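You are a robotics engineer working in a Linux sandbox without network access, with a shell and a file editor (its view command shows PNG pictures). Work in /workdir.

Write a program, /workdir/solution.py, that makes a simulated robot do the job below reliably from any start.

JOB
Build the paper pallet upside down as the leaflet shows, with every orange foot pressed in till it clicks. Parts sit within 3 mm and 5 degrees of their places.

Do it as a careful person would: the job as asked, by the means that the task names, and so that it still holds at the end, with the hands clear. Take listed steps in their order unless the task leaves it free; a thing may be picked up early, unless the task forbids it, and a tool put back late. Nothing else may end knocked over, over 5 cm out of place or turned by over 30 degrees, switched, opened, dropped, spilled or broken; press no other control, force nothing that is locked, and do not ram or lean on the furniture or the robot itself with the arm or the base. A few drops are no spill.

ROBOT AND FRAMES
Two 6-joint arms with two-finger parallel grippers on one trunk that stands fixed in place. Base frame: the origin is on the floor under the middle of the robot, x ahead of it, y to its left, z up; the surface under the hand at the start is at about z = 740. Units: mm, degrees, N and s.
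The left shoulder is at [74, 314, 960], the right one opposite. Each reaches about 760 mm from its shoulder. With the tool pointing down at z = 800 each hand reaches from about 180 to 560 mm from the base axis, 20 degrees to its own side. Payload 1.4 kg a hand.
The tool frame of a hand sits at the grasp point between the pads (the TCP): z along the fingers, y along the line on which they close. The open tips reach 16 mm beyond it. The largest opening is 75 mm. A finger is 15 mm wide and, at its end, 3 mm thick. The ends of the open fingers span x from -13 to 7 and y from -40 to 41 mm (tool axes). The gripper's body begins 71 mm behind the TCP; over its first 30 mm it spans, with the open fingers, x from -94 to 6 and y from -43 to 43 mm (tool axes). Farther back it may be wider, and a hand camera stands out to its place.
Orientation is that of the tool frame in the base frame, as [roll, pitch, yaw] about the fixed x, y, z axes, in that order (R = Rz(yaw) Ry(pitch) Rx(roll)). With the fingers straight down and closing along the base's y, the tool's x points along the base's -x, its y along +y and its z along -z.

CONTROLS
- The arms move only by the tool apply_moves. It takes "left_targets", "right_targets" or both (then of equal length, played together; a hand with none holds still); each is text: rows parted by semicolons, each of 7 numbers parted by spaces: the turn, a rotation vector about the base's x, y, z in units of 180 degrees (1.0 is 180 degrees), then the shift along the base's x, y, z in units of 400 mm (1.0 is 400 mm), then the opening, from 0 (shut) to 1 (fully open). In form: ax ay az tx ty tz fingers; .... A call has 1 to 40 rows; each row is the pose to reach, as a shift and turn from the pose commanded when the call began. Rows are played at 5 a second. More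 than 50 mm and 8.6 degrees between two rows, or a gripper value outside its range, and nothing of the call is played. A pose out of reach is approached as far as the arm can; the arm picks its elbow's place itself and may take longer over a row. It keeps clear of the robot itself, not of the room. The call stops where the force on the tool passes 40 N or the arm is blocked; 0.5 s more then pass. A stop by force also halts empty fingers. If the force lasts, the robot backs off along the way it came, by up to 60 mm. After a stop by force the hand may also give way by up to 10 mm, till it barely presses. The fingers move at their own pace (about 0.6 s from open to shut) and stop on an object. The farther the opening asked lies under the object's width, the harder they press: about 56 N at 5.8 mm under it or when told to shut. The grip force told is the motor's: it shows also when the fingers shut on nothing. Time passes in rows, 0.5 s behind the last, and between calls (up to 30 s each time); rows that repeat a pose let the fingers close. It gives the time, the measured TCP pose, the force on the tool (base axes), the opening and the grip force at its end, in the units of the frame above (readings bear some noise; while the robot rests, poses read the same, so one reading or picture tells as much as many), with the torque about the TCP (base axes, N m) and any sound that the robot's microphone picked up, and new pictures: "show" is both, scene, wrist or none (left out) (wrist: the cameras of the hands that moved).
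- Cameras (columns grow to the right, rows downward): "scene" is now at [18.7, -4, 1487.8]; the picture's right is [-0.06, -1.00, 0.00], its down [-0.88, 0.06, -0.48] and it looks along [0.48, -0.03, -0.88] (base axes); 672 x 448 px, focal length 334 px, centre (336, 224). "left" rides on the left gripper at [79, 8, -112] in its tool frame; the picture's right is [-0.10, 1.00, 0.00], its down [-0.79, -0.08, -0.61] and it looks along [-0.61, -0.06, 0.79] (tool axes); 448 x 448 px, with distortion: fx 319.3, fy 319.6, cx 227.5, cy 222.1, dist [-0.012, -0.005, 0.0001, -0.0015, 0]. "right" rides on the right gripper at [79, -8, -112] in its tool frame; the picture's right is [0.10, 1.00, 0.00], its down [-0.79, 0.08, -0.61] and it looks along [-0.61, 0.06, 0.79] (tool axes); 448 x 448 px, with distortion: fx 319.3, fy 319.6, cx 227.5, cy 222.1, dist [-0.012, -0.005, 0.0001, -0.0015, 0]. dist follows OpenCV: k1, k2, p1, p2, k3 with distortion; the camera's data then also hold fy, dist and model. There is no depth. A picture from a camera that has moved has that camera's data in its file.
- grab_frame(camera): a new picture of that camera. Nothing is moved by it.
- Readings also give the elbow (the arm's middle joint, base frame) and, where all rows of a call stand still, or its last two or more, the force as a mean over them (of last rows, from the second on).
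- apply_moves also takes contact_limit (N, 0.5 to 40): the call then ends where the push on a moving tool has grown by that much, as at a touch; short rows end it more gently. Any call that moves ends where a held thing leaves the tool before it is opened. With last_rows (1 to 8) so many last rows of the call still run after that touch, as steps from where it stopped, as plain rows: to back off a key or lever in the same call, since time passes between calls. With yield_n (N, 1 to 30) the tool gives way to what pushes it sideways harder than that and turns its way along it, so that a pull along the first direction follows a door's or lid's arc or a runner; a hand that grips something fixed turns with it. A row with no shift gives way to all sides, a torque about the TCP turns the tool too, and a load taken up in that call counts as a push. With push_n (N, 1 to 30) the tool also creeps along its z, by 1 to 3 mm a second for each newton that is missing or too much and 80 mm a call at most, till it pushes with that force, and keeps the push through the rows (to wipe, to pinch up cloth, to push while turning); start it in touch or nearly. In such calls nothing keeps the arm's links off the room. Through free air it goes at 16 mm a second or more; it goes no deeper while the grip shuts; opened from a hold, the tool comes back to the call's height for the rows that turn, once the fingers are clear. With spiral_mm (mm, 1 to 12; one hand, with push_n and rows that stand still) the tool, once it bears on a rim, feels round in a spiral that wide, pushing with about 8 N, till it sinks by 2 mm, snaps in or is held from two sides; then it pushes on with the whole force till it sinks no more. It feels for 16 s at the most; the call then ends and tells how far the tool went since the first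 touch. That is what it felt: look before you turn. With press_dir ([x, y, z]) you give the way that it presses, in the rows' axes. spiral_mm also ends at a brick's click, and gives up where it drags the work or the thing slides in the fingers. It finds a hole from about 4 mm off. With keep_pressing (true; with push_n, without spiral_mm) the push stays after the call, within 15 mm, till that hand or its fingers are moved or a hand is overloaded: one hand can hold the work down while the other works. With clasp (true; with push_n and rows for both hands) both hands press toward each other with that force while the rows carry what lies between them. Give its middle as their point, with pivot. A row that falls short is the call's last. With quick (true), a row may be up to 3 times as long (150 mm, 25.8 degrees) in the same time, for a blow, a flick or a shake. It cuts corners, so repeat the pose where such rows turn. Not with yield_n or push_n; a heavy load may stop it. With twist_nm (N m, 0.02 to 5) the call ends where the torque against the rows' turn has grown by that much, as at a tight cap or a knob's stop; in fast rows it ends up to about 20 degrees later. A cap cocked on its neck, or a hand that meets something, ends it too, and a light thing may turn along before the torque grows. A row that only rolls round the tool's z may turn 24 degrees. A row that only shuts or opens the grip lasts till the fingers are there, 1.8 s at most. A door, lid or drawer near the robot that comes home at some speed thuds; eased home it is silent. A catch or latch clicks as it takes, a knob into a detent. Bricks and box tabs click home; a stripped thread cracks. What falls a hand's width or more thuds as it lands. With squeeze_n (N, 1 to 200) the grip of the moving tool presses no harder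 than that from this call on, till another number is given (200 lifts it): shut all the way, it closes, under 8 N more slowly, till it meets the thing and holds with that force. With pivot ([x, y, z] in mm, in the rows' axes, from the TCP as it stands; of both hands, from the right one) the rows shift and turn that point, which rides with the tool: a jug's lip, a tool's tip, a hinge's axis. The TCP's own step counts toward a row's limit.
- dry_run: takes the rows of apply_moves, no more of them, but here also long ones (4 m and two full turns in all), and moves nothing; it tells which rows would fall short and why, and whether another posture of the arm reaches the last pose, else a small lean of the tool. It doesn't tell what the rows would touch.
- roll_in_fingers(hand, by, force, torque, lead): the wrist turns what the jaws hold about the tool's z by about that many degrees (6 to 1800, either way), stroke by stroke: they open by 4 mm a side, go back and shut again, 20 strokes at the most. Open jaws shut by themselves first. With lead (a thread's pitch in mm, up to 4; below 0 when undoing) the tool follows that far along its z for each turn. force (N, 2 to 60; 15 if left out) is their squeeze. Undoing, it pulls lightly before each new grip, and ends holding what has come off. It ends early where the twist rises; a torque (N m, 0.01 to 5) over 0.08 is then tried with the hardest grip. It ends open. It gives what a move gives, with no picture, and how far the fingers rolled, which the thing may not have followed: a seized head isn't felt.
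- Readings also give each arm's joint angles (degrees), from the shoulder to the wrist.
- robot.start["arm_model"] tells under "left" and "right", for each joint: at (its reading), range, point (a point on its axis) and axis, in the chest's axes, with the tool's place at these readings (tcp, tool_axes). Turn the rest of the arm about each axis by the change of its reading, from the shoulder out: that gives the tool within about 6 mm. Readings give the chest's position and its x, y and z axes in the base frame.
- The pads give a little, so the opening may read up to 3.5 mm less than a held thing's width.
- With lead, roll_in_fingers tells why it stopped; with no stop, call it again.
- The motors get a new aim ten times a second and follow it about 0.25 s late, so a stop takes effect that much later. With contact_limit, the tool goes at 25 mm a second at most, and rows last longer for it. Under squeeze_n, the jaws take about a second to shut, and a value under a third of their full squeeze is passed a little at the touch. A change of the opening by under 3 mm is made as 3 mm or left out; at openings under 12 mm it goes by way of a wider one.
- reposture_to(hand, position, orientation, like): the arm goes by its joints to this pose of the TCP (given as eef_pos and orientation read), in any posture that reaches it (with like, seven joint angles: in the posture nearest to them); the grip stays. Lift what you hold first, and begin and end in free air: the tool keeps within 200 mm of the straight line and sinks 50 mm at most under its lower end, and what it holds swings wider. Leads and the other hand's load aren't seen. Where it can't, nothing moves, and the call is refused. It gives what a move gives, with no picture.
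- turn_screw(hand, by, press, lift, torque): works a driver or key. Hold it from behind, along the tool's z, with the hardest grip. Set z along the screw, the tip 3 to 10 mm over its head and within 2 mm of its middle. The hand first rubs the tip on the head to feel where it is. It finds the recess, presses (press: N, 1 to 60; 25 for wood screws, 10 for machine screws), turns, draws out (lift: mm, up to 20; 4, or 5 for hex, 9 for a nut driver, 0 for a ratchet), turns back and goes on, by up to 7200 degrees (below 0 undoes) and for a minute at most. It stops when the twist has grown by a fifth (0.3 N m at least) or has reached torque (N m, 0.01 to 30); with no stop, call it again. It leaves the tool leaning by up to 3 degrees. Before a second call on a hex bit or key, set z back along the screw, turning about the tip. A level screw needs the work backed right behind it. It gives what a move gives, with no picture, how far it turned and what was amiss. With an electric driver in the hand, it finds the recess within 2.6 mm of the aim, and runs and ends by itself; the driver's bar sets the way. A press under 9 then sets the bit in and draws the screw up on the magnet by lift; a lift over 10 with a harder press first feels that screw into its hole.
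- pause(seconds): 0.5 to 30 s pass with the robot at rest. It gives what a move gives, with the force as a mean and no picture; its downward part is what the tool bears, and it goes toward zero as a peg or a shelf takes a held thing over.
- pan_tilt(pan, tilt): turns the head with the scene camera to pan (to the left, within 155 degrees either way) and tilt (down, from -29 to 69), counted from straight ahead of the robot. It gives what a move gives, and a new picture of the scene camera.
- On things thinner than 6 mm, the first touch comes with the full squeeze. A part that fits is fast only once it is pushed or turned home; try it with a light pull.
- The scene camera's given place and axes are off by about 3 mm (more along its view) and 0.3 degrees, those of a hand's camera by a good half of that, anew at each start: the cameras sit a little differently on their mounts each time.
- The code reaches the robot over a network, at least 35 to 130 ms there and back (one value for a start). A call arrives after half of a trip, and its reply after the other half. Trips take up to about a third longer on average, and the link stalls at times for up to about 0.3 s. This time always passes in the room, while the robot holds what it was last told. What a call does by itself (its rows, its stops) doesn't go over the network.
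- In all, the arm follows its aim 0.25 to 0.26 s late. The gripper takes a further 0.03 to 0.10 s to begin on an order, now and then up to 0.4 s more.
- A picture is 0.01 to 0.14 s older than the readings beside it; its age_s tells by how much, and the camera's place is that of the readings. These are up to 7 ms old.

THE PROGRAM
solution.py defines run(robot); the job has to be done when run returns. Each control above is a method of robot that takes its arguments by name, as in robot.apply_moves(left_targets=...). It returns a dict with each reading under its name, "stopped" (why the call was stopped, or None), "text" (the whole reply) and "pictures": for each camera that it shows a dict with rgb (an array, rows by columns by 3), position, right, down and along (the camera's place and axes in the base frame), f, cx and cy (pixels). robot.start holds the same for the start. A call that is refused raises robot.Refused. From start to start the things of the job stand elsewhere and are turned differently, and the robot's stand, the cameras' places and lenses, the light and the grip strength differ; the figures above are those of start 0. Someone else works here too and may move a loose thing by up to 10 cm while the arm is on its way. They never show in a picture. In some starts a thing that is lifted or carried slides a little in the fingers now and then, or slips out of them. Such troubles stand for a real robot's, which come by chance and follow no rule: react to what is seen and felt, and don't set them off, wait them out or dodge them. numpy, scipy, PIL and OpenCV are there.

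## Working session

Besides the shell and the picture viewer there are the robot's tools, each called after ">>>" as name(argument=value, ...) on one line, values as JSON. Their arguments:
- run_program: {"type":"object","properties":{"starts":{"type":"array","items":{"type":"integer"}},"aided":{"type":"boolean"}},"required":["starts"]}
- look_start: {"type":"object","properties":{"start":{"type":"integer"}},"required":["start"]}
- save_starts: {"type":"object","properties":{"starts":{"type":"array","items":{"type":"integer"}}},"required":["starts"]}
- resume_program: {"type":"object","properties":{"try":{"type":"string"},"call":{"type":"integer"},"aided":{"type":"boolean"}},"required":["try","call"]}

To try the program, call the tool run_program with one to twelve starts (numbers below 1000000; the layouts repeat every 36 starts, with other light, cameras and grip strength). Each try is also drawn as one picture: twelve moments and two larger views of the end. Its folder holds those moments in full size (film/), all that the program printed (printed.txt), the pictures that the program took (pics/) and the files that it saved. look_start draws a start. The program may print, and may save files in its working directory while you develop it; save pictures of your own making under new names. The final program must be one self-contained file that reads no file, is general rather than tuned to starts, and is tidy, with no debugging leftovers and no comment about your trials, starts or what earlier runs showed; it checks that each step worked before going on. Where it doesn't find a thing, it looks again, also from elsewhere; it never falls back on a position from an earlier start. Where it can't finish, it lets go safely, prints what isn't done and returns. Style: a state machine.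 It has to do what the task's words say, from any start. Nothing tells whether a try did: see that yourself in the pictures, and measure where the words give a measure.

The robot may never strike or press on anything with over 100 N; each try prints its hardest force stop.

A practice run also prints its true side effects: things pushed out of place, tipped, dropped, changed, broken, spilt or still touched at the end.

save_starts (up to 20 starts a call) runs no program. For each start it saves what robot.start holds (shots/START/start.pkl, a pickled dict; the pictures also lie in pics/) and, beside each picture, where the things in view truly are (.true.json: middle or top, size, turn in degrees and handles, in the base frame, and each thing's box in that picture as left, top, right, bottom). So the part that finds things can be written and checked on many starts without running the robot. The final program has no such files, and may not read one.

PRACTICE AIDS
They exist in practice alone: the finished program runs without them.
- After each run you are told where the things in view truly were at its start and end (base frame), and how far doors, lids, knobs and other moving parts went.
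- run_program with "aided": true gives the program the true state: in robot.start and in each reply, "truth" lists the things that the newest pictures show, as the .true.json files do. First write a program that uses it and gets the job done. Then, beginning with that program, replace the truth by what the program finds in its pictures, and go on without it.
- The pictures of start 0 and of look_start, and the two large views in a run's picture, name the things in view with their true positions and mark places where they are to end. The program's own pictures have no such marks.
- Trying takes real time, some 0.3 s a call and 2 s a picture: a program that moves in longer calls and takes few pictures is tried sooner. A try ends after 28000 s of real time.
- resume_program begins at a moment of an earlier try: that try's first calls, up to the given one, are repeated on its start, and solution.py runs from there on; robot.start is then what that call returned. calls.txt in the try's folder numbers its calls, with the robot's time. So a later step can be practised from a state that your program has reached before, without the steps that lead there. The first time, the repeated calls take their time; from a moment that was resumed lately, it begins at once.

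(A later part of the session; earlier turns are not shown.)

View /workdir/dev/a.png

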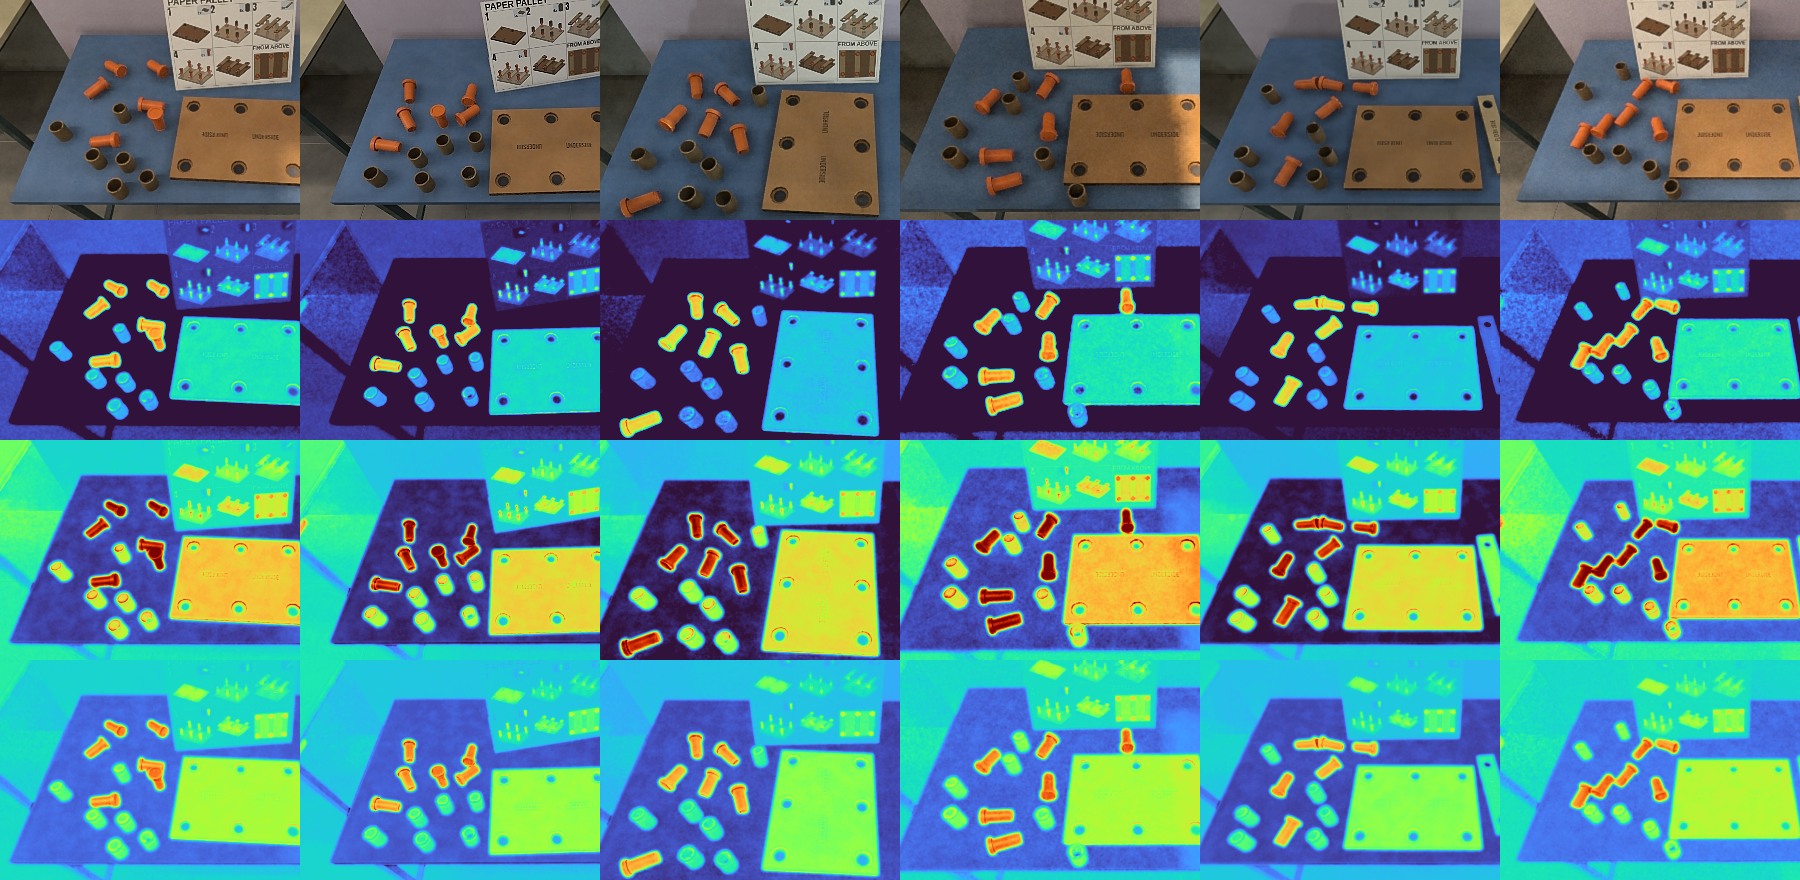

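```bash
cd /workdir && ls -la . src dev data && wc -l src/*.py dev/*.py && cat src/a_geom.py src/b_arm.py
```

```text
.:
total 84
drwxr-xr-x  9 agent agent  4096 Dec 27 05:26 .
drwxr-xr-x 22 root  root   4096 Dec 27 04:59 ..
drwxr-xr-x  2 agent agent  4096 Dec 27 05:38 data
drwxr-xr-x  2 agent agent  4096 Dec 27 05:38 dev
drwxr-xr-x  2 agent agent  4096 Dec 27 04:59 pics
drwxr-xr-x 48 agent agent  4096 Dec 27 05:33 runs
drwxr-xr-x 38 agent agent  4096 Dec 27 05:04 shots
-rw-r--r--  1 agent agent 48460 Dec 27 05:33 solution.py
drwxr-xr-x  2 agent agent  4096 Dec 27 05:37 src
drwxr-xr-x  3 agent agent  4096 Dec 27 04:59 start0

data:
total 31960
drwxr-xr-x 2 agent agent     4096 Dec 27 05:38 .
drwxr-xr-x 9 agent agent     4096 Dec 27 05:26 ..
-rw-r--r-- 1 agent agent 32615644 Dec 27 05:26 scenes.pkl
-rw-r--r-- 1 agent agent    99503 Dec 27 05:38 worlds.pkl

dev:
total 5168
drwxr-xr-x 2 agent agent    4096 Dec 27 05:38 .
drwxr-xr-x 9 agent agent    4096 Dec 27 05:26 ..
-rw-r--r-- 1 agent agent 2293134 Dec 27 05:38 a.png
-rw-r--r-- 1 agent agent     433 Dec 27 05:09 a1.py
-rw-r--r-- 1 agent agent 1065107 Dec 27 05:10 b.png
-rw-r--r-- 1 agent agent    1851 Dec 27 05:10 c0.py
-rw-r--r-- 1 agent agent 1801700 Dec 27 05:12 cal1.pkl
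-rw-r--r-- 1 agent agent    1049 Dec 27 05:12 cal1.py
-rw-r--r-- 1 agent agent    3180 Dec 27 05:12 cal2.py
-rw-r--r-- 1 agent agent    2612 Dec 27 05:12 cal3.py
-rw-r--r-- 1 agent agent     907 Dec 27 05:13 cal4.py
-rw-r--r-- 1 agent agent    1436 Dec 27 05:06 e1.py
-rw-r--r-- 1 agent agent    1569 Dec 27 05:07 e2.py
-rw-r--r-- 1 agent agent    2004 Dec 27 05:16 e3.py
-rw-r--r-- 1 agent agent    2240 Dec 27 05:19 e4.py
-rw-r--r-- 1 agent agent     217 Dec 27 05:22 e5.py
-rw-r--r-- 1 agent agent    2036 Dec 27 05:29 e6.py
-rw-r--r-- 1 agent agent     604 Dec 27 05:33 e7.py
-rw-r--r-- 1 agent agent    1075 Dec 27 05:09 g0.py
-rw-r--r-- 1 agent agent    1015 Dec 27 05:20 h1.py
-rw-r--r-- 1 agent agent     486 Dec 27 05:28 h2.py
-rw-r--r-- 1 agent agent    1742 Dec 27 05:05 k0.py
-rw-r--r-- 1 agent agent     177 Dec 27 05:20 lib.py
-rw-r--r-- 1 agent agent    3928 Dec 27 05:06 lib0.py
-rw-r--r-- 1 agent agent     949 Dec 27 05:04 mont.py
-rw-r--r-- 1 agent agent     713 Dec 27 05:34 p1.py
-rw-r--r-- 1 agent agent    1665 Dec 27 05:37 s1.py
-rw-r--r-- 1 agent agent    1051 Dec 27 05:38 s2.py
-rw-r--r-- 1 agent agent     812 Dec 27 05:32 sheet.py
-rw-r--r-- 1 agent agent    5304 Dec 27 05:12 v0.py
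-rw-r--r-- 1 agent agent    3612 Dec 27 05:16 x0.py
-rw-r--r-- 1 agent agent    4941 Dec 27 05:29 x1.py

src:
total 64
drwxr-xr-x 2 agent agent  4096 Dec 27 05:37 .
drwxr-xr-x 9 agent agent  4096 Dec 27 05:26 ..
-rw-r--r-- 1 agent agent  4609 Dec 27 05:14 a_geom.py
-rw-r--r-- 1 agent agent  8538 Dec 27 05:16 b_arm.py
-rw-r--r-- 1 agent agent  7552 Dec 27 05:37 c_parts.py
-rw-r--r-- 1 agent agent 12086 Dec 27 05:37 d_view.py
-rw-r--r-- 1 agent agent  7129 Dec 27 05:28 e_plan.py
-rw-r--r-- 1 agent agent  7195 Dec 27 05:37 f_survey.py
  138 src/a_geom.py
  192 src/b_arm.py
  159 src/c_parts.py
  238 src/d_view.py
  150 src/e_plan.py
  136 src/f_survey.py
    8 dev/a1.py
   33 dev/c0.py
   18 dev/cal1.py
   45 dev/cal2.py
   36 dev/cal3.py
   16 dev/cal4.py
   32 dev/e1.py
   32 dev/e2.py
   31 dev/e3.py
   34 dev/e4.py
    6 dev/e5.py
   27 dev/e6.py
    9 dev/e7.py
   17 dev/g0.py
   15 dev/h1.py
    8 dev/h2.py
   30 dev/k0.py
    3 dev/lib.py
   76 dev/lib0.py
   19 dev/mont.py
   12 dev/p1.py
   30 dev/s1.py
   16 dev/s2.py
   16 dev/sheet.py
   75 dev/v0.py
   62 dev/x0.py
   75 dev/x1.py
 1794 total
import math

import cv2
import numpy as np
from scipy.spatial.transform import Rotation

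UP = np.array([0.0, 0.0, 1.0])


# ---------------------------------------------------------------- geometry
# Poses are 4 x 4 matrices; lengths are in mm and angles in degrees.

def unit(v):
    v = np.asarray(v, float)
    return v / np.maximum(np.linalg.norm(v, axis=-1, keepdims=True), 1e-9)


def rot_x(a):
    c, s = math.cos(math.radians(a)), math.sin(math.radians(a))
    return np.array([[1.0, 0, 0], [0, c, -s], [0, s, c]])


def rot_y(a):
    c, s = math.cos(math.radians(a)), math.sin(math.radians(a))
    return np.array([[c, 0, s], [0, 1.0, 0], [-s, 0, c]])


def rot_z(a):
    c, s = math.cos(math.radians(a)), math.sin(math.radians(a))
    return np.array([[c, -s, 0], [s, c, 0], [0, 0, 1.0]])


def rot(vector):
    return cv2.Rodrigues(np.radians(np.asarray(vector, float)))[0]


def turn_of(matrix):
    return Rotation.from_matrix(matrix[:3, :3]).as_rotvec(degrees=True)


def pose(place=(0, 0, 0), turn=None):
    out = np.eye(4)
    out[:3, 3] = place
    if turn is not None:
        out[:3, :3] = turn
    return out


def inverse(T):
    return pose(-T[:3, :3].T @ T[:3, 3], T[:3, :3].T)


def carry(T, points):
    return np.asarray(points, float) @ T[:3, :3].T + T[:3, 3]


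def shifted(T, by):
    return pose(T[:3, 3] + by, T[:3, :3])


def nudged(T, twist):
    """T shifted and turned about its origin, both in the outer frame's axes."""
    return pose(T[:3, 3] + twist[:3], rot(twist[3:]) @ T[:3, :3])


def twist_between(start, end):
    return np.r_[end[:3, 3] - start[:3, 3], turn_of(end[:3, :3] @ start[:3, :3].T)]


def angle_between(a, b):
    return math.degrees(math.acos(min(1.0, max(-1.0, float(unit(a) @ unit(b))))))


def heading(v):
    return math.degrees(math.atan2(v[1], v[0]))


def swing(a, b):
    """The least turn that takes direction a to direction b."""
    return rot(unit(np.cross(a, b)) * angle_between(a, b))


# -------------------------------------------------------------- kinematics

SIDES = {"left": 1, "right": -1}
JOINT_LOW = np.array([-148.0, -88, 2, -88, 2, -118])
JOINT_HIGH = np.array([173.0, 118, 175, 88, 178, 118])
SHOULDER_OUT, UPPER_ARM, FOREARM, WRIST = 20.0, 264.0, np.array([-60.0, 0, 245]), 73.75
TCP_FROM_WRIST = np.array([44.0, 0, 166.57])
FOREARM_LENGTH = float(np.linalg.norm(FOREARM))
FOREARM_BEND = math.degrees(math.atan2(-FOREARM[0], FOREARM[2]))


def arm_base(side):
    return np.array([60.0, 300.0 * SIDES[side], 960.0])


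def arm_chain(side, q):
    """The tool's pose and the places of shoulder, elbow and both wrist joints."""
    sign = SIDES[side]
    plane = rot_z(-sign * q[0])
    shoulder = arm_base(side) + plane[:, 0] * SHOULDER_OUT
    elbow = shoulder + plane @ rot_y(q[1])[:, 2] * UPPER_ARM
    pitch = elbow + plane @ rot_y(q[1] + q[2]) @ FOREARM
    turn = plane @ rot_y(q[1] + q[2] + q[3])
    wrist = pitch + turn[:, 2] * WRIST
    turn = turn @ rot_x(-sign * (q[4] - 90)) @ rot_z(-sign * q[5])
    return pose(wrist + turn @ TCP_FROM_WRIST, turn), np.array([shoulder, elbow, pitch, wrist])


def forward(side, q):
    return arm_chain(side, q)[0]


def backward(side, T):
    """Joint angles, elbow up, for a tool pose or a stack of them; NaN beyond reach."""
    sign = SIDES[side]
    R = T[..., :3, :3]
    wrist = T[..., :3, 3] - R @ TCP_FROM_WRIST - arm_base(side)
    azimuth = np.arctan2(wrist[..., 1], wrist[..., 0])
    c, s = np.cos(azimuth), np.sin(azimuth)
    across = R[..., 1, :] * c[..., None] - R[..., 0, :] * s[..., None]
    pitch = np.arctan2(R[..., 0, 2] * c + R[..., 1, 2] * s, R[..., 2, 2]) % (2 * np.pi)
    out = np.hypot(wrist[..., 0], wrist[..., 1]) - SHOULDER_OUT - WRIST * np.sin(pitch)
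    up = wrist[..., 2] - WRIST * np.cos(pitch)
    k = (out ** 2 + up ** 2 - UPPER_ARM ** 2 - FOREARM_LENGTH ** 2) / (2 * UPPER_ARM * FOREARM_LENGTH)
    elbow = np.arccos(np.where(np.abs(k) <= 1, k, np.nan))
    shoulder = np.arctan2(out, up) - np.arctan2(FOREARM_LENGTH * np.sin(elbow), UPPER_ARM + FOREARM_LENGTH * k)
    elbow = elbow + math.radians(FOREARM_BEND)
    return np.degrees(np.stack([-sign * azimuth, shoulder, elbow, pitch - shoulder - elbow,
                                np.pi / 2 + sign * np.arcsin(np.clip(across[..., 2], -1, 1)),
                                -sign * np.arctan2(across[..., 0], across[..., 1])], axis=-1))


def joint_room(q):
    """Degrees left to the nearest joint stop or to a stretched elbow."""
    room = np.minimum(q - JOINT_LOW, JOINT_HIGH - q).min(axis=-1)
    return np.nan_to_num(np.minimum(room, q[..., 2] - FOREARM_BEND - 8), nan=-99.0)


# --------------------------------------------------------------------- arm

class Calibration:
    """Kalman filter on how the true tool pose differs from the one that is read.

    State: joint offsets (6), passing joint errors (6), base shift and tilt (6),
    tool shift and turn (6) and sag of shoulder, elbow and wrist (3).
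    """

    PASSING = slice(6, 12)
    SPREAD = np.r_[1, 1.5, 2, 2, 2, 3, [0.18] * 6, 6, 6, 3, 0.3, 0.3, 0.01, 2, 2, 2, 0.3, 0.3, 0.01, 1, 1, 0.7]
    BACKLASH = np.array([0.17, 0.07, 0.07, 0.09, 0.09, 0.09])

    def __init__(self, side):
        self.side = side
        self.x = np.zeros(len(self.SPREAD))
        self.P = np.diag(self.SPREAD ** 2)

    def _joint_errors(self, q, way, x):
        sag = np.sin(np.radians(np.cumsum(q[1:4]) - [0, FOREARM_BEND, 0]))
        return x[:6] + x[self.PASSING] - self.BACKLASH * way + np.r_[0, x[24:27] * sag, 0, 0]

    def _frames(self, x):
        base = pose(arm_base(self.side))
        return nudged(base, x[12:18]) @ inverse(base), nudged(np.eye(4), x[18:24])

    def tool(self, q, way=0, x=None):
        """True tool pose at the readings q, reached with the joints moving that way."""
        x = self.x if x is None else x
        base, tool = self._frames(x)
        return base @ forward(self.side, q + self._joint_errors(q, way, x)) @ tool

    def joints(self, T):
        """The readings at which the tool truly has the pose T (or a stack of poses)."""
        base, tool = self._frames(self.x)
        true = backward(self.side, inverse(base) @ T @ inverse(tool))
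        sag = np.sin(np.radians(np.cumsum(true[..., 1:4], axis=-1) - [0, FOREARM_BEND, 0]))
        q = true - self.x[:6] - self.x[self.PASSING]
        q[..., 1:4] -= self.x[24:27] * sag
        return q

    def travelled(self, by):
        keep = np.ones(len(self.x))
        keep[self.PASSING] = np.exp(-np.abs(by).max() / 40 - np.minimum(np.abs(by), 1) * 0.1)
        self.x *= keep
        self.P = self.P * np.outer(keep, keep) + np.diag((1 - keep ** 2) * self.SPREAD ** 2)

    def _slope(self, q, way):
        here = self.tool(q, way)
        steps = np.eye(len(self.x)) * 0.01
        return np.array([twist_between(here, self.tool(q, way, self.x + s)) for s in steps]).T / 0.01

    def doubt(self, q, way):
        slope = self._slope(q, way)
        return slope @ self.P @ slope.T

    def learn(self, q, way, seen, doubt_after):
        """Takes in a tool pose and its covariance that were fitted from the present doubt."""
        slope = self._slope(q, way)
        before = slope @ self.P @ slope.T
        gain = self.P @ slope.T @ np.linalg.inv(before)
        for _ in range(3):
            self.x = self.x + gain @ twist_between(self.tool(q, way), seen)
        self.P = self.P - gain @ (before - doubt_after) @ gain.T


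class Arm:
    """Moves one arm by true tool poses, leading each joint by what its friction holds back."""

    def __init__(self, link, side):
        self.link, self.side = link, side
        self.calibration = Calibration(side)
        self.q = self._read_joints()
        self.aim = self.q.copy()
        self.aim_known = False
        self.way = np.zeros(6)
        self.bias = np.array([0, -0.2, -0.1, -0.1, 0, 0])
        self.drag = np.array([0.4, 1.2, 1.0, 0.8, 0.7, 0.65])
        self.opening = 1.0
        self.held = None

    def _read_joints(self):
        return np.delete(np.array(self.link.reply[self.side + "_joint angles"], float), 2)

    def refresh(self):
        """Takes the joints from the pose reading, which is finer than the joint readings."""
        read = self._read_joints()
        fine = backward(self.side, self.read_pose())
        q = np.clip(fine, read - 0.06, read + 0.06) if np.all(np.abs(fine - read) < 1) else read
        self.calibration.travelled(np.where(np.abs(q - self.q) > 0.1, q - self.q, 0))
        self.way = np.clip(self.way + (q - self.q) / 0.2, -1, 1)
        self.q = q

    def read_pose(self):
        reply = self.link.reply
        turn = Rotation.from_euler("xyz", reply[self.side + "_orientation"], degrees=True)
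        return pose(reply[self.side + "_eef_pos"], turn.as_matrix())

    @property
    def tool(self):
        return self.calibration.tool(self.q, self.way)

    @property
    def width(self):
        return self.link.reply[self.side + "_width"]

    @property
    def force(self):
        return np.array(self.link.reply[self.side + "_force"])

    def _rows_between(self, last, aim):
        count = 1
        while True:
            rows = [last + (aim - last) * k / count for k in range(count + 1)]
            poses = [forward(self.side, row) for row in rows]
            steps = np.array([twist_between(a, b) for a, b in zip(poses, poses[1:])])
            excess = max(np.linalg.norm(steps[:, :3], axis=1).max() / 48, np.linalg.norm(steps[:, 3:], axis=1).max() / 8.4)
            if excess <= 1:
                return rows[1:]
            count = max(count + 1, int(count * excess))

    def play(self, aims, **options):
        """Plays joint aims as rows; tells whether they all were played."""
        rows = [row for last, aim in zip([self.aim] + list(aims), aims) for row in self._rows_between(last, aim)]
        for first in range(0, len(rows), 40):
            batch, origin = rows[first:first + 40], forward(self.side, self.aim)
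            steps = [twist_between(origin, forward(self.side, aim)) for aim in batch]
            text = "; ".join(" ".join("%.5f" % v for v in (*s[3:] / 180, *s[:3] / 400, self.opening)) for s in steps)
            reply = self.link.call("apply_moves", **{self.side + "_targets": text}, **options)
            self.aim = batch[-1]
            cut = reply["stopped"] or any("out of reach" in key for key in reply)
            if cut or "push_n" in options:
                self.aim, self.aim_known = self.q + self.bias, False
            if cut:
                return False
        return True

    def follow(self, path, rest=0, **options):
        """Leads the joints through these angles, each by its friction in the way that it goes."""
        play = self.calibration.BACKLASH
        aims, last, way = [], self.q - play * self.way, self.way * 0.6
        for q in path:
            moving = np.abs(q - last) > 0.08
            way, last = np.where(moving, np.sign(q - last), way), np.where(moving, q, last)
            aims.append(np.clip(last + self.bias + way * (self.drag + play), JOINT_LOW + 0.3, JOINT_HIGH - 0.3))
        return self.play(aims + aims[-1:] * rest, **options) and (way, last + way * play)

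    def learn_lag(self, way, wanted):
        """Learns from where the joints came to rest in free air."""
        if not self.aim_known:
            self.aim, self.aim_known = self.q + self.bias + way * self.drag, True
            return
        miss = np.where(np.abs(way) == 1, np.clip(wanted - self.q, -1, 1), 0)
        self.bias += 0.5 * miss
        self.drag = np.clip(self.drag + 0.15 * way * miss, 0.15, 2.2)

    def line(self, goal, step=12.0, start=None):
        """Joint angles along the straight way to a tool pose, or None if it is out of reach."""
        start = self.tool if start is None else start
        twist = twist_between(start, goal)
        count = int(max(np.linalg.norm(twist[:3]) / step, np.linalg.norm(twist[3:]) / step * 4)) + 1
        path = self.calibration.joints(np.array([nudged(start, twist * k / count) for k in range(1, count + 1)]))
        return None if np.isnan(path).any() else list(path)

    def glide(self, goal, step=12.0, rest=1, **options):
        """Goes straight to a tool pose through free air."""
        path = self.line(goal, step)
        done = path and self.follow(path, rest, **options)
        if done and rest:
            self.learn_lag(*done)
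        return bool(done)

    def settle(self, goal, point=(0, 0, 0), within=0.8, tries=4):
        """Corrects till a point that rides with the tool is where the goal pose has it."""
        for _ in range(tries):
            if np.linalg.norm(carry(goal, point) - carry(self.tool, point)) < within:
                return True
            if not self.glide(goal):
                return False
        return np.linalg.norm(carry(goal, point) - carry(self.tool, point)) < within

    def swing_to(self, q):
        done = self.follow([q], rest=3)
        if done:
            self.learn_lag(*done)
        return bool(done)

    def grip(self, opening, rows=1, **options):
        self.opening = min(1.0, opening / 75.0)
        return self.play([self.aim] * rows, **options)
```

```bash
cd /workdir && cat src/c_parts.py src/d_view.py
```

```text
# ------------------------------------------------------------------- parts
# Each part's frame lies in its middle. Solids are (half sizes, centre height, round).

TABLE = 740.0
CORE_RADIUS, CORE_BORE, CORE_HALF = 22.0, 18.0, 30.0
SHAFT_RADIUS, FLANGE_RADIUS, FOOT_HALF, FLANGE_UNDER = 17.0, 24.0, 41.0, 29.0
DECK_HALF, RUNNER_HALF = np.array([200.0, 150, 10]), np.array([150.0, 29, 8])
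COLUMNS, HOLE_OUT = (-160.0, 0.0, 160.0), 110.0
RECESS_DEPTH, RECESS_RADIUS, DISC_RADIUS = 10.0, 23.0, 16.3
RUNNER_HOLE, RUNNER_WEB = 18.0, 8.0

SOLIDS = {
    "deck": [(DECK_HALF, 0.0, False)],
    "runner": [(RUNNER_HALF, 0.0, False)],
    "core": [(np.array([CORE_RADIUS, CORE_RADIUS, CORE_HALF]), 0.0, True)],
    "foot": [(np.array([SHAFT_RADIUS, SHAFT_RADIUS, 35.0]), -6.0, True),
             (np.array([FLANGE_RADIUS, FLANGE_RADIUS, 6.0]), 35.0, True)],
}

# Kinds of edge, by what tells their inner side from their outer side.
WARM, BRIGHT, DISC, ORANGE, PALE, TUBE = range(6)


def circle(centre, radius, count, kind, inward=False):
    angle = (np.arange(count) + 0.5) * 2 * np.pi / count
    out = np.c_[np.cos(angle), np.sin(angle), np.zeros(count)]
    return np.c_[centre + radius * out, np.cross(UP, out), -out if inward else out, np.full(count, kind)]


def segment(start, end, outward, spacing, kind):
    start, end = np.asarray(start, float), np.asarray(end, float)
    count = max(2, int(np.linalg.norm(end - start) / spacing))
    along = (np.arange(count)[:, None] + 0.5) / count
    return np.c_[start + (end - start) * along, np.tile(np.r_[unit(end - start), unit(outward), kind], (count, 1))]


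def rays_hit(solids, eye, points, grow=0.0, reach=1.0):
    """Which rays from the eye meet the solids within `reach` times the way to their point."""
    way = points - eye
    way = np.where(np.abs(way) < 1e-6, 1e-6, way)
    hit = np.zeros(len(points), bool)
    for half, height, is_round in solids:
        origin = eye - [0, 0, height]
        a, b = (-half - grow - origin) / way, (half + grow - origin) / way
        near, far = np.minimum(a, b).max(axis=1), np.maximum(a, b).min(axis=1)
        if is_round:
            square = (way[:, :2] ** 2).sum(axis=1)
            middle = -(way[:, :2] @ origin[:2]) / square
            room = middle ** 2 - (origin[:2] @ origin[:2] - (half[0] + grow) ** 2) / square
            span = np.sqrt(np.maximum(room, 0))
            near, far = np.maximum(near, middle - span), np.minimum(far, middle + span)
        hit |= (near < far) & (far > 0) & (near < reach)
    return hit


class Part:
    """A thing on the table: its kind, its pose and the solids that it fills."""

    def __init__(self, kind, at, solids=None):
        self.kind, self.at = kind, at
        self.solids = solids or SOLIDS[kind]

    def moved(self, at):
        return Part(self.kind, at, self.solids)

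    @property
    def place(self):
        return self.at[:3, 3]

    @property
    def axis(self):
        return self.at[:3, 2]

    def distance(self, points):
        """Signed distance of points from the part's surface."""
        local = (points - self.place) @ self.at[:3, :3]
        best = np.inf
        for half, height, is_round in self.solids:
            gap = np.abs(local - [0, 0, height]) - half
            if is_round:
                gap = np.stack([np.hypot(local[..., 0], local[..., 1]) - half[0], gap[..., 2]], axis=-1)
            best = np.minimum(best, np.linalg.norm(np.maximum(gap, 0), axis=-1) + np.minimum(gap.max(axis=-1), 0))
        return best

    def hulls(self):
        """For each solid, points whose convex hull it is."""
        out = []
        for half, height, is_round in self.solids:
            ring = circle(0, 1, 16, 0)[:, :2] if is_round else np.array([[1, 1], [1, -1], [-1, 1], [-1, -1]])
            points = np.array([(x, y, z) for x, y in ring for z in (-1, 1)]) * half + height * UP
            out.append(carry(self.at, points))
        return out

    def hides(self, eye, points, grow=1.5, reach=1.0):
        back = inverse(self.at)
        return rays_hit(self.solids, carry(back, eye), carry(back, points), grow, reach)

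    def edges(self, eye):
        """Points, directions, outward normals and kinds of the edges seen from the eye."""
        local_eye = carry(inverse(self.at), eye)
        rows = getattr(self, "_%s_edges" % self.kind)(local_eye)
        turn = self.at[:3, :3].T
        points, along = carry(self.at, rows[:, :3]), rows[:, 3:6] @ turn
        normal = unit(np.cross(points - eye, along))
        normal *= np.where((normal * (rows[:, 6:9] @ turn)).sum(axis=1) < 0, -1, 1)[:, None]
        return points, along, normal, rows[:, 9].astype(int)

    @staticmethod
    def _board_edges(half, eye, spacing, free_kind):
        rows = []
        for out in np.array([[1.0, 0, 0], [-1, 0, 0], [0, 1, 0], [0, -1, 0]]):
            middle, run = (out + UP) * half, np.cross(UP, out) * (half - 3)
            wall_seen = (eye - middle) @ out > 0.1 * abs(eye[2])
            rows.append(segment(middle - run, middle + run, out, spacing, BRIGHT if wall_seen else free_kind))
        return rows

    def _deck_edges(self, eye):
        rows = self._board_edges(DECK_HALF, eye, 10, WARM)
        for hole in [np.array([x, y, DECK_HALF[2]]) for x in COLUMNS for y in (-HOLE_OUT, HOLE_OUT)]:
            disc = circle(hole - RECESS_DEPTH * UP, DISC_RADIUS, 24, DISC, inward=True)
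            at_mouth = disc[:, :3] + (eye - disc[:, :3]) * RECESS_DEPTH / (eye[2] - disc[0, 2])
            rows.append(disc[np.linalg.norm(at_mouth - hole, axis=1) < RECESS_RADIUS - 1.5])
        return np.vstack(rows)

    def _runner_edges(self, eye):
        rows = self._board_edges(RUNNER_HALF, eye, 6, PALE)
        for x in (-HOLE_OUT, HOLE_OUT):
            rim = circle(np.array([x, 0, RUNNER_HALF[2]]), RUNNER_HOLE + 1, 24, PALE, inward=True)
            rows.append(rim)
        return np.vstack(rows)

    def _outline(self, eye, rims, tubes, kind):
        """The outline of a round part with these rims (height, radius) and walls (from, to, radius)."""
        rows = [circle(height * UP, radius, 32, kind) for height, radius in rims]
        away = max(np.hypot(eye[0], eye[1]), 1e-6)
        for low, high, radius in tubes:
            if away > radius + 1:
                for sense in (-1, 1):
                    out = rot_z(heading(eye) + sense * math.degrees(math.acos(radius / away)))[:, 0]
                    rows.append(segment(radius * out + low * UP, radius * out + high * UP, out, 4, kind))
        rows = np.vstack(rows)
        normal = unit(np.cross(rows[:, :3] - eye, rows[:, 3:6]))
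        normal *= np.sign((normal * (rows[:, :3] - np.clip(rows[:, 2:3], -25, 35) * UP)).sum(axis=1))[:, None]
        rows[:, 6:9] = normal
        return rows[~rays_hit(self.solids, eye, rows[:, :3] + 1.4 * normal, reach=np.inf)]

    def _core_edges(self, eye):
        rows = [self._outline(eye, [(-CORE_HALF, CORE_RADIUS), (CORE_HALF, CORE_RADIUS)],
                              [(-CORE_HALF, CORE_HALF, CORE_RADIUS)], TUBE)]
        if abs(eye[2]) - CORE_HALF > 0.3 * np.hypot(eye[0], eye[1]):
            rows.append(circle(np.sign(eye[2]) * CORE_HALF * UP, CORE_BORE, 28, BRIGHT, inward=True))
        return np.vstack(rows)

    def _foot_edges(self, eye):
        rims = [(-FOOT_HALF, SHAFT_RADIUS - 1.5), (FLANGE_UNDER, FLANGE_RADIUS), (FOOT_HALF - 1, FLANGE_RADIUS - 0.3)]
        tubes = [(-FOOT_HALF + 4, FLANGE_UNDER, SHAFT_RADIUS), (FLANGE_UNDER, FOOT_HALF - 1, FLANGE_RADIUS)]
        return self._outline(eye, rims, tubes, ORANGE)


# ---------------------------------------------------------------- pictures

def paint(plane, pixels, value):
    """Fills the convex hull of these pixels."""
    cv2.fillConvexPoly(plane, cv2.convexHull(np.round(pixels * 8).astype(np.int32)), value, shift=3)


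class View:
    """A picture with its camera's lens and pose, and its colours made independent of brightness."""

    def __init__(self, picture):
        axes = np.array([picture["right"], picture["down"], picture["along"]], float).T
        self.camera = pose(picture["position"], Rotation.from_matrix(axes).as_matrix())
        self.focus = float(picture["f"])
        self.lens = np.array([[self.focus, 0, picture["cx"]], [0, picture.get("fy", self.focus), picture["cy"]], [0, 0, 1]])
        self.bend = np.array(picture.get("dist", np.zeros(5)), float)
        self.rgb = cv2.GaussianBlur(np.asarray(picture["rgb"], np.float32), (0, 0), 0.6)
        self.free = np.zeros(self.rgb.shape[:2], np.uint8)
        self.free[2:-2, 2:-2] = 1
        log = np.log(self.rgb + 6)
        self.warmth = log[..., 0] - log[..., 2]
        self.redness = log[..., 0] - log[..., 1]
        self.light = log[..., 1]

    @property
    def eye(self):
        return self.camera[:3, 3]

    def pixels(self, points):
        local = (points - self.eye) @ self.camera[:3, :3]
        depth = np.maximum(local[..., 2], 1)
        x, y = np.clip(local[..., 0] / depth, -2, 2), np.clip(local[..., 1] / depth, -2, 2)
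        k1, k2, p1, p2, k3 = self.bend
        r = x * x + y * y
        scale = 1 + r * (k1 + r * (k2 + r * k3))
        bent = np.stack([x * scale + 2 * p1 * x * y + p2 * (r + 2 * x * x),
                         y * scale + 2 * p2 * x * y + p1 * (r + 2 * y * y)], axis=-1)
        return bent * np.diag(self.lens)[:2] + self.lens[:2, 2]

    def rays(self, pixels):
        flat = cv2.undistortPoints(np.asarray(pixels, float).reshape(-1, 1, 2), self.lens, self.bend)[:, 0]
        return unit(np.c_[flat, np.ones(len(flat))]) @ self.camera[:3, :3].T

    def on_level(self, pixels, height):
        rays = self.rays(pixels)
        return self.eye + rays * ((height - self.eye[2]) / np.minimum(rays[:, 2], -0.05))[:, None]

    @staticmethod
    def sample(plane, pixels, mode=cv2.INTER_LINEAR):
        grid = np.ascontiguousarray(pixels if pixels.ndim == 3 else pixels[None], np.float32)
        values = cv2.remap(plane, grid, None, mode)
        return values if pixels.ndim == 3 else values[0]

    def sees(self, pixels):
        return self.sample(self.free, pixels, cv2.INTER_NEAREST) > 0

    def edge_offsets(self, points, normals, kinds, reach):
        """Seeks each edge across its run. Gives which were found, and how far outward they lie, in pixels."""
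        at = self.pixels(points)
        out = unit(self.pixels(points + 0.1 * normals) - at)
        steps = np.arange(-reach - 2.5, reach + 2.6, 0.5)
        line = at[:, None] + out[:, None] * steps[:, None]
        beside = np.c_[-out[:, 1], out[:, 0]][:, None]
        profile = sum(self.sample(self.rgb, line + k * beside) for k in (-1, 0, 1)) / 3
        free = self.sees(line)
        inner = (profile[:, :-10] + profile[:, 1:-9] + profile[:, 2:-8] + profile[:, 3:-7]) / 4
        outer = (profile[:, 7:-3] + profile[:, 8:-2] + profile[:, 9:-1] + profile[:, 10:]) / 4
        score = edge_scores(np.log(inner + 6), np.log(outer + 6), kinds) * (free[:, :-10] & free[:, 10:])
        best = (score * (1 - 0.4 * (steps[5:-5] / reach) ** 2)).argmax(axis=1)
        each = np.arange(len(points))
        slope = ((profile[:, :-2] - profile[:, 2:]) * (inner - outer)[each, best][:, None]).sum(axis=2)
        near = best[:, None] + 4 + np.arange(-3, 4)
        weight = np.maximum(slope[each[:, None], near], 0) ** 2 + 1e-9
        offset = (weight * steps[1:-1][near]).sum(axis=1) / weight.sum(axis=1)
        found = self.rays(at + out * offset[:, None])
        return score[each, best] > 0.12, self.focus * (found * normals).sum(axis=1)


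def ramp(value, low, high):
    return np.clip((value - low) / (high - low), 0, 1)


def edge_scores(inner, outer, kinds):
    """How well the step between two log colours suits each kind of edge."""
    step = inner - outer
    warmer, redder, brighter = step[..., 0] - step[..., 2], step[..., 0] - step[..., 1], step[..., 1]
    warmth, redness = inner[..., 0] - inner[..., 2], inner[..., 0] - inner[..., 1]
    card = ramp(warmth, 0.1, 0.3) * ramp(redness, 0.62, 0.5)
    choices = {
        WARM: card * (0.8 * warmer + 0.3 * step[..., 0]),
        BRIGHT: card * brighter,
        DISC: card * warmer,
        ORANGE: ramp(redness, 0.35, 0.5) * 1.5 * redder,
        PALE: card * (0.8 * brighter + 0.25 * step[..., 0]),
        TUBE: card * np.maximum(warmer, 0.6 * np.abs(brighter) + np.abs(redder)),
    }
    return np.choose(kinds[:, None], [choices[kind] for kind in range(6)])


class Freedom:
    """A way in which parts may lie off their assumed poses: twists about a centre, scaled to one sigma."""

    def __init__(self, parts, centre, twists):
        self.parts, self.centre, self.twists = parts, np.array(centre, float), np.array(twists, float).reshape(-1, 6).T

    @classmethod
    def level(cls, parts, shift, turn, lift=0.0, tilt=0.0):
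        spread = np.diag([shift, shift, lift, tilt, tilt, turn])
        return cls(parts, parts[0].place, spread[np.diag(spread) > 0])

    def motion(self, amounts):
        return nudged(pose(self.centre), self.twists @ amounts) @ pose(-self.centre)

    def velocities(self, points):
        turns = np.radians(self.twists[3:].T)
        return self.twists[:3].T + np.cross(turns, (points - self.centre)[:, None])


class Fit:
    """Fits the edges of parts to a picture. A freedom whose parts are None belongs to the camera."""

    EDGE_NOISE = 0.8

    def __init__(self, view, parts, freedoms, screens=()):
        self.view, self.parts, self.freedoms, self.screens = view, parts, freedoms, list(screens)
        self.first_camera = view.camera.copy()
        self.first_poses = [part.at.copy() for part in parts]
        ends = np.cumsum([0] + [f.twists.shape[1] for f in freedoms])
        self.spans = [slice(a, b) for a, b in zip(ends, ends[1:])]
        self.amounts = np.zeros(ends[-1])
        self.doubt = np.eye(ends[-1])
        self.shown, self.matched = np.zeros(len(parts)), np.zeros(len(parts))

    def apply(self, amounts):
        self.amounts = amounts
        self.view.camera = self.first_camera
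        for part, at in zip(self.parts, self.first_poses):
            part.at = at
        for freedom, span in list(zip(self.freedoms, self.spans))[::-1]:
            motion = freedom.motion(amounts[span])
            if freedom.parts is None:
                self.view.camera = motion @ self.view.camera
            for part in freedom.parts or ():
                part.at = motion @ part.at

    def undo(self):
        self.apply(np.zeros(len(self.amounts)))

    def visible_edges(self):
        """Edge points in sight with their normals, kinds, parts' numbers and velocities per freedom."""
        eye, found = self.view.eye, []
        for number, part in enumerate(self.parts):
            points, _, normals, kinds = part.edges(eye)
            keep = self.view.sees(self.view.pixels(points)) if len(points) else np.zeros(0, bool)
            if not keep.any():
                continue
            points, normals, kinds = points[keep], normals[keep], kinds[keep]
            keep = np.ones(len(points), bool)
            for other in self.parts + self.screens:
                if other is not part:
                    alike = other.kind == part.kind and part.kind != "runner"
                    keep &= ~other.hides(eye, points, -0.5 if other.kind == "deck" else 1.5, np.inf if alike else 0.985)
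            speeds = np.zeros((len(points), len(self.amounts), 3))
            for freedom, span in zip(self.freedoms, self.spans):
                if freedom.parts is None:
                    speeds[:, span] = -freedom.velocities(points)
                elif part in freedom.parts:
                    speeds[:, span] = freedom.velocities(points)
            found.append([a[keep] for a in (points, normals, kinds, np.full(len(points), number), speeds)])
        if sum(len(f[0]) for f in found) < 6:
            return None
        return [np.concatenate(column) for column in zip(*found)]

    def search(self, blur=3.0, rounds=6):
        """Finds the rough match from far off, by the colours on either side of the edges."""
        view, random = self.view, np.random.default_rng(0)
        planes = np.dstack([ramp(view.warmth, 0.15, 0.45) * ramp(view.redness, 0.62, 0.5), ramp(view.redness, 0.45, 0.6),
                            0.7 * view.light]).astype(np.float32)
        weights = {WARM: (1, 0, 0.2), BRIGHT: (0.3, 0, 0.8), DISC: (1, 0, 0), ORANGE: (0, 1, 0),
                   PALE: (0.5, 0, 0.8), TUBE: (1, 0, 0)}
        weights = np.array([weights[kind] for kind in range(6)], np.float32)
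        best = self.amounts[None] + random.normal(size=(900, len(self.amounts)))
        best[0] = self.amounts
        for round_ in range(rounds):
            edges = self.visible_edges()
            if edges is None:
                return self
            points, normals, kinds, _, speeds = edges
            width = max(1.0, blur * 0.8 ** round_)
            soft = cv2.GaussianBlur(planes, (0, 0), width * 0.7)
            out = unit(view.pixels(points + 0.1 * normals) - view.pixels(points)) * (width + 0.5)
            at = view.pixels(points + np.tensordot(best - self.amounts, speeds, (1, 1)))
            step = ((view.sample(soft, at - out) - view.sample(soft, at + out)) * weights[kinds]).sum(axis=2)
            score = (np.clip(step, -0.3, 0.7) * (view.sees(at - out) & view.sees(at + out))).sum(axis=1)
            best = best[np.argsort(0.25 * (best ** 2).sum(axis=1) - score)[:16]]
            self.apply(best[0])
            picks = random.integers(0, 16, (3, 250))
            best = np.vstack([best, best[picks[0]] + 0.6 * (best[picks[1]] - best[picks[2]])
                              + random.normal(size=(250, len(self.amounts))) * 0.25 * 0.6 ** round_])
        return self

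    def refine(self, reaches=(6, 4, 3, 2, 2)):
        """Robust least squares on the edges found within these numbers of pixels."""
        prior = np.eye(len(self.amounts))
        for reach in reaches:
            edges = self.visible_edges()
            if edges is None:
                self.shown[:], self.matched[:], self.doubt = 0, 0, prior
                break
            points, normals, kinds, owners, speeds = edges
            found, offsets = self.view.edge_offsets(points, normals, kinds, reach)
            scale = self.view.focus / np.linalg.norm(points - self.view.eye, axis=1)
            slopes = (speeds * normals[:, None]).sum(axis=2) * scale[:, None]
            step = np.zeros(len(self.amounts))
            for width in (reach, reach * 0.6, reach * 0.4, max(reach * 0.3, 1.0)):
                weight = found / (1 + ((offsets - slopes @ step) / width) ** 2) ** 2 / self.EDGE_NOISE ** 2
                self.doubt = np.linalg.inv(slopes.T @ (slopes * weight[:, None]) + prior)
                step = self.doubt @ (slopes.T @ (weight * offsets) - self.amounts)
            self.apply(self.amounts + step)
            good = found & (np.abs(offsets - slopes @ step) < 1.0)
            self.shown = np.bincount(owners, minlength=len(self.parts))
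            self.matched = np.bincount(owners, good, len(self.parts))
            self.debug = (points, normals, kinds, owners, found, offsets - slopes @ step)
        return self

    def share(self, part):
        """The share of the part's visible edges that were matched."""
        number = self.parts.index(part)
        return self.matched[number] / max(self.shown[number], 8)

    def count(self, part):
        return self.matched[self.parts.index(part)]

    def covariance(self, freedom):
        span = self.spans[self.freedoms.index(freedom)]
        return freedom.twists @ self.doubt[span, span] @ freedom.twists.T
```

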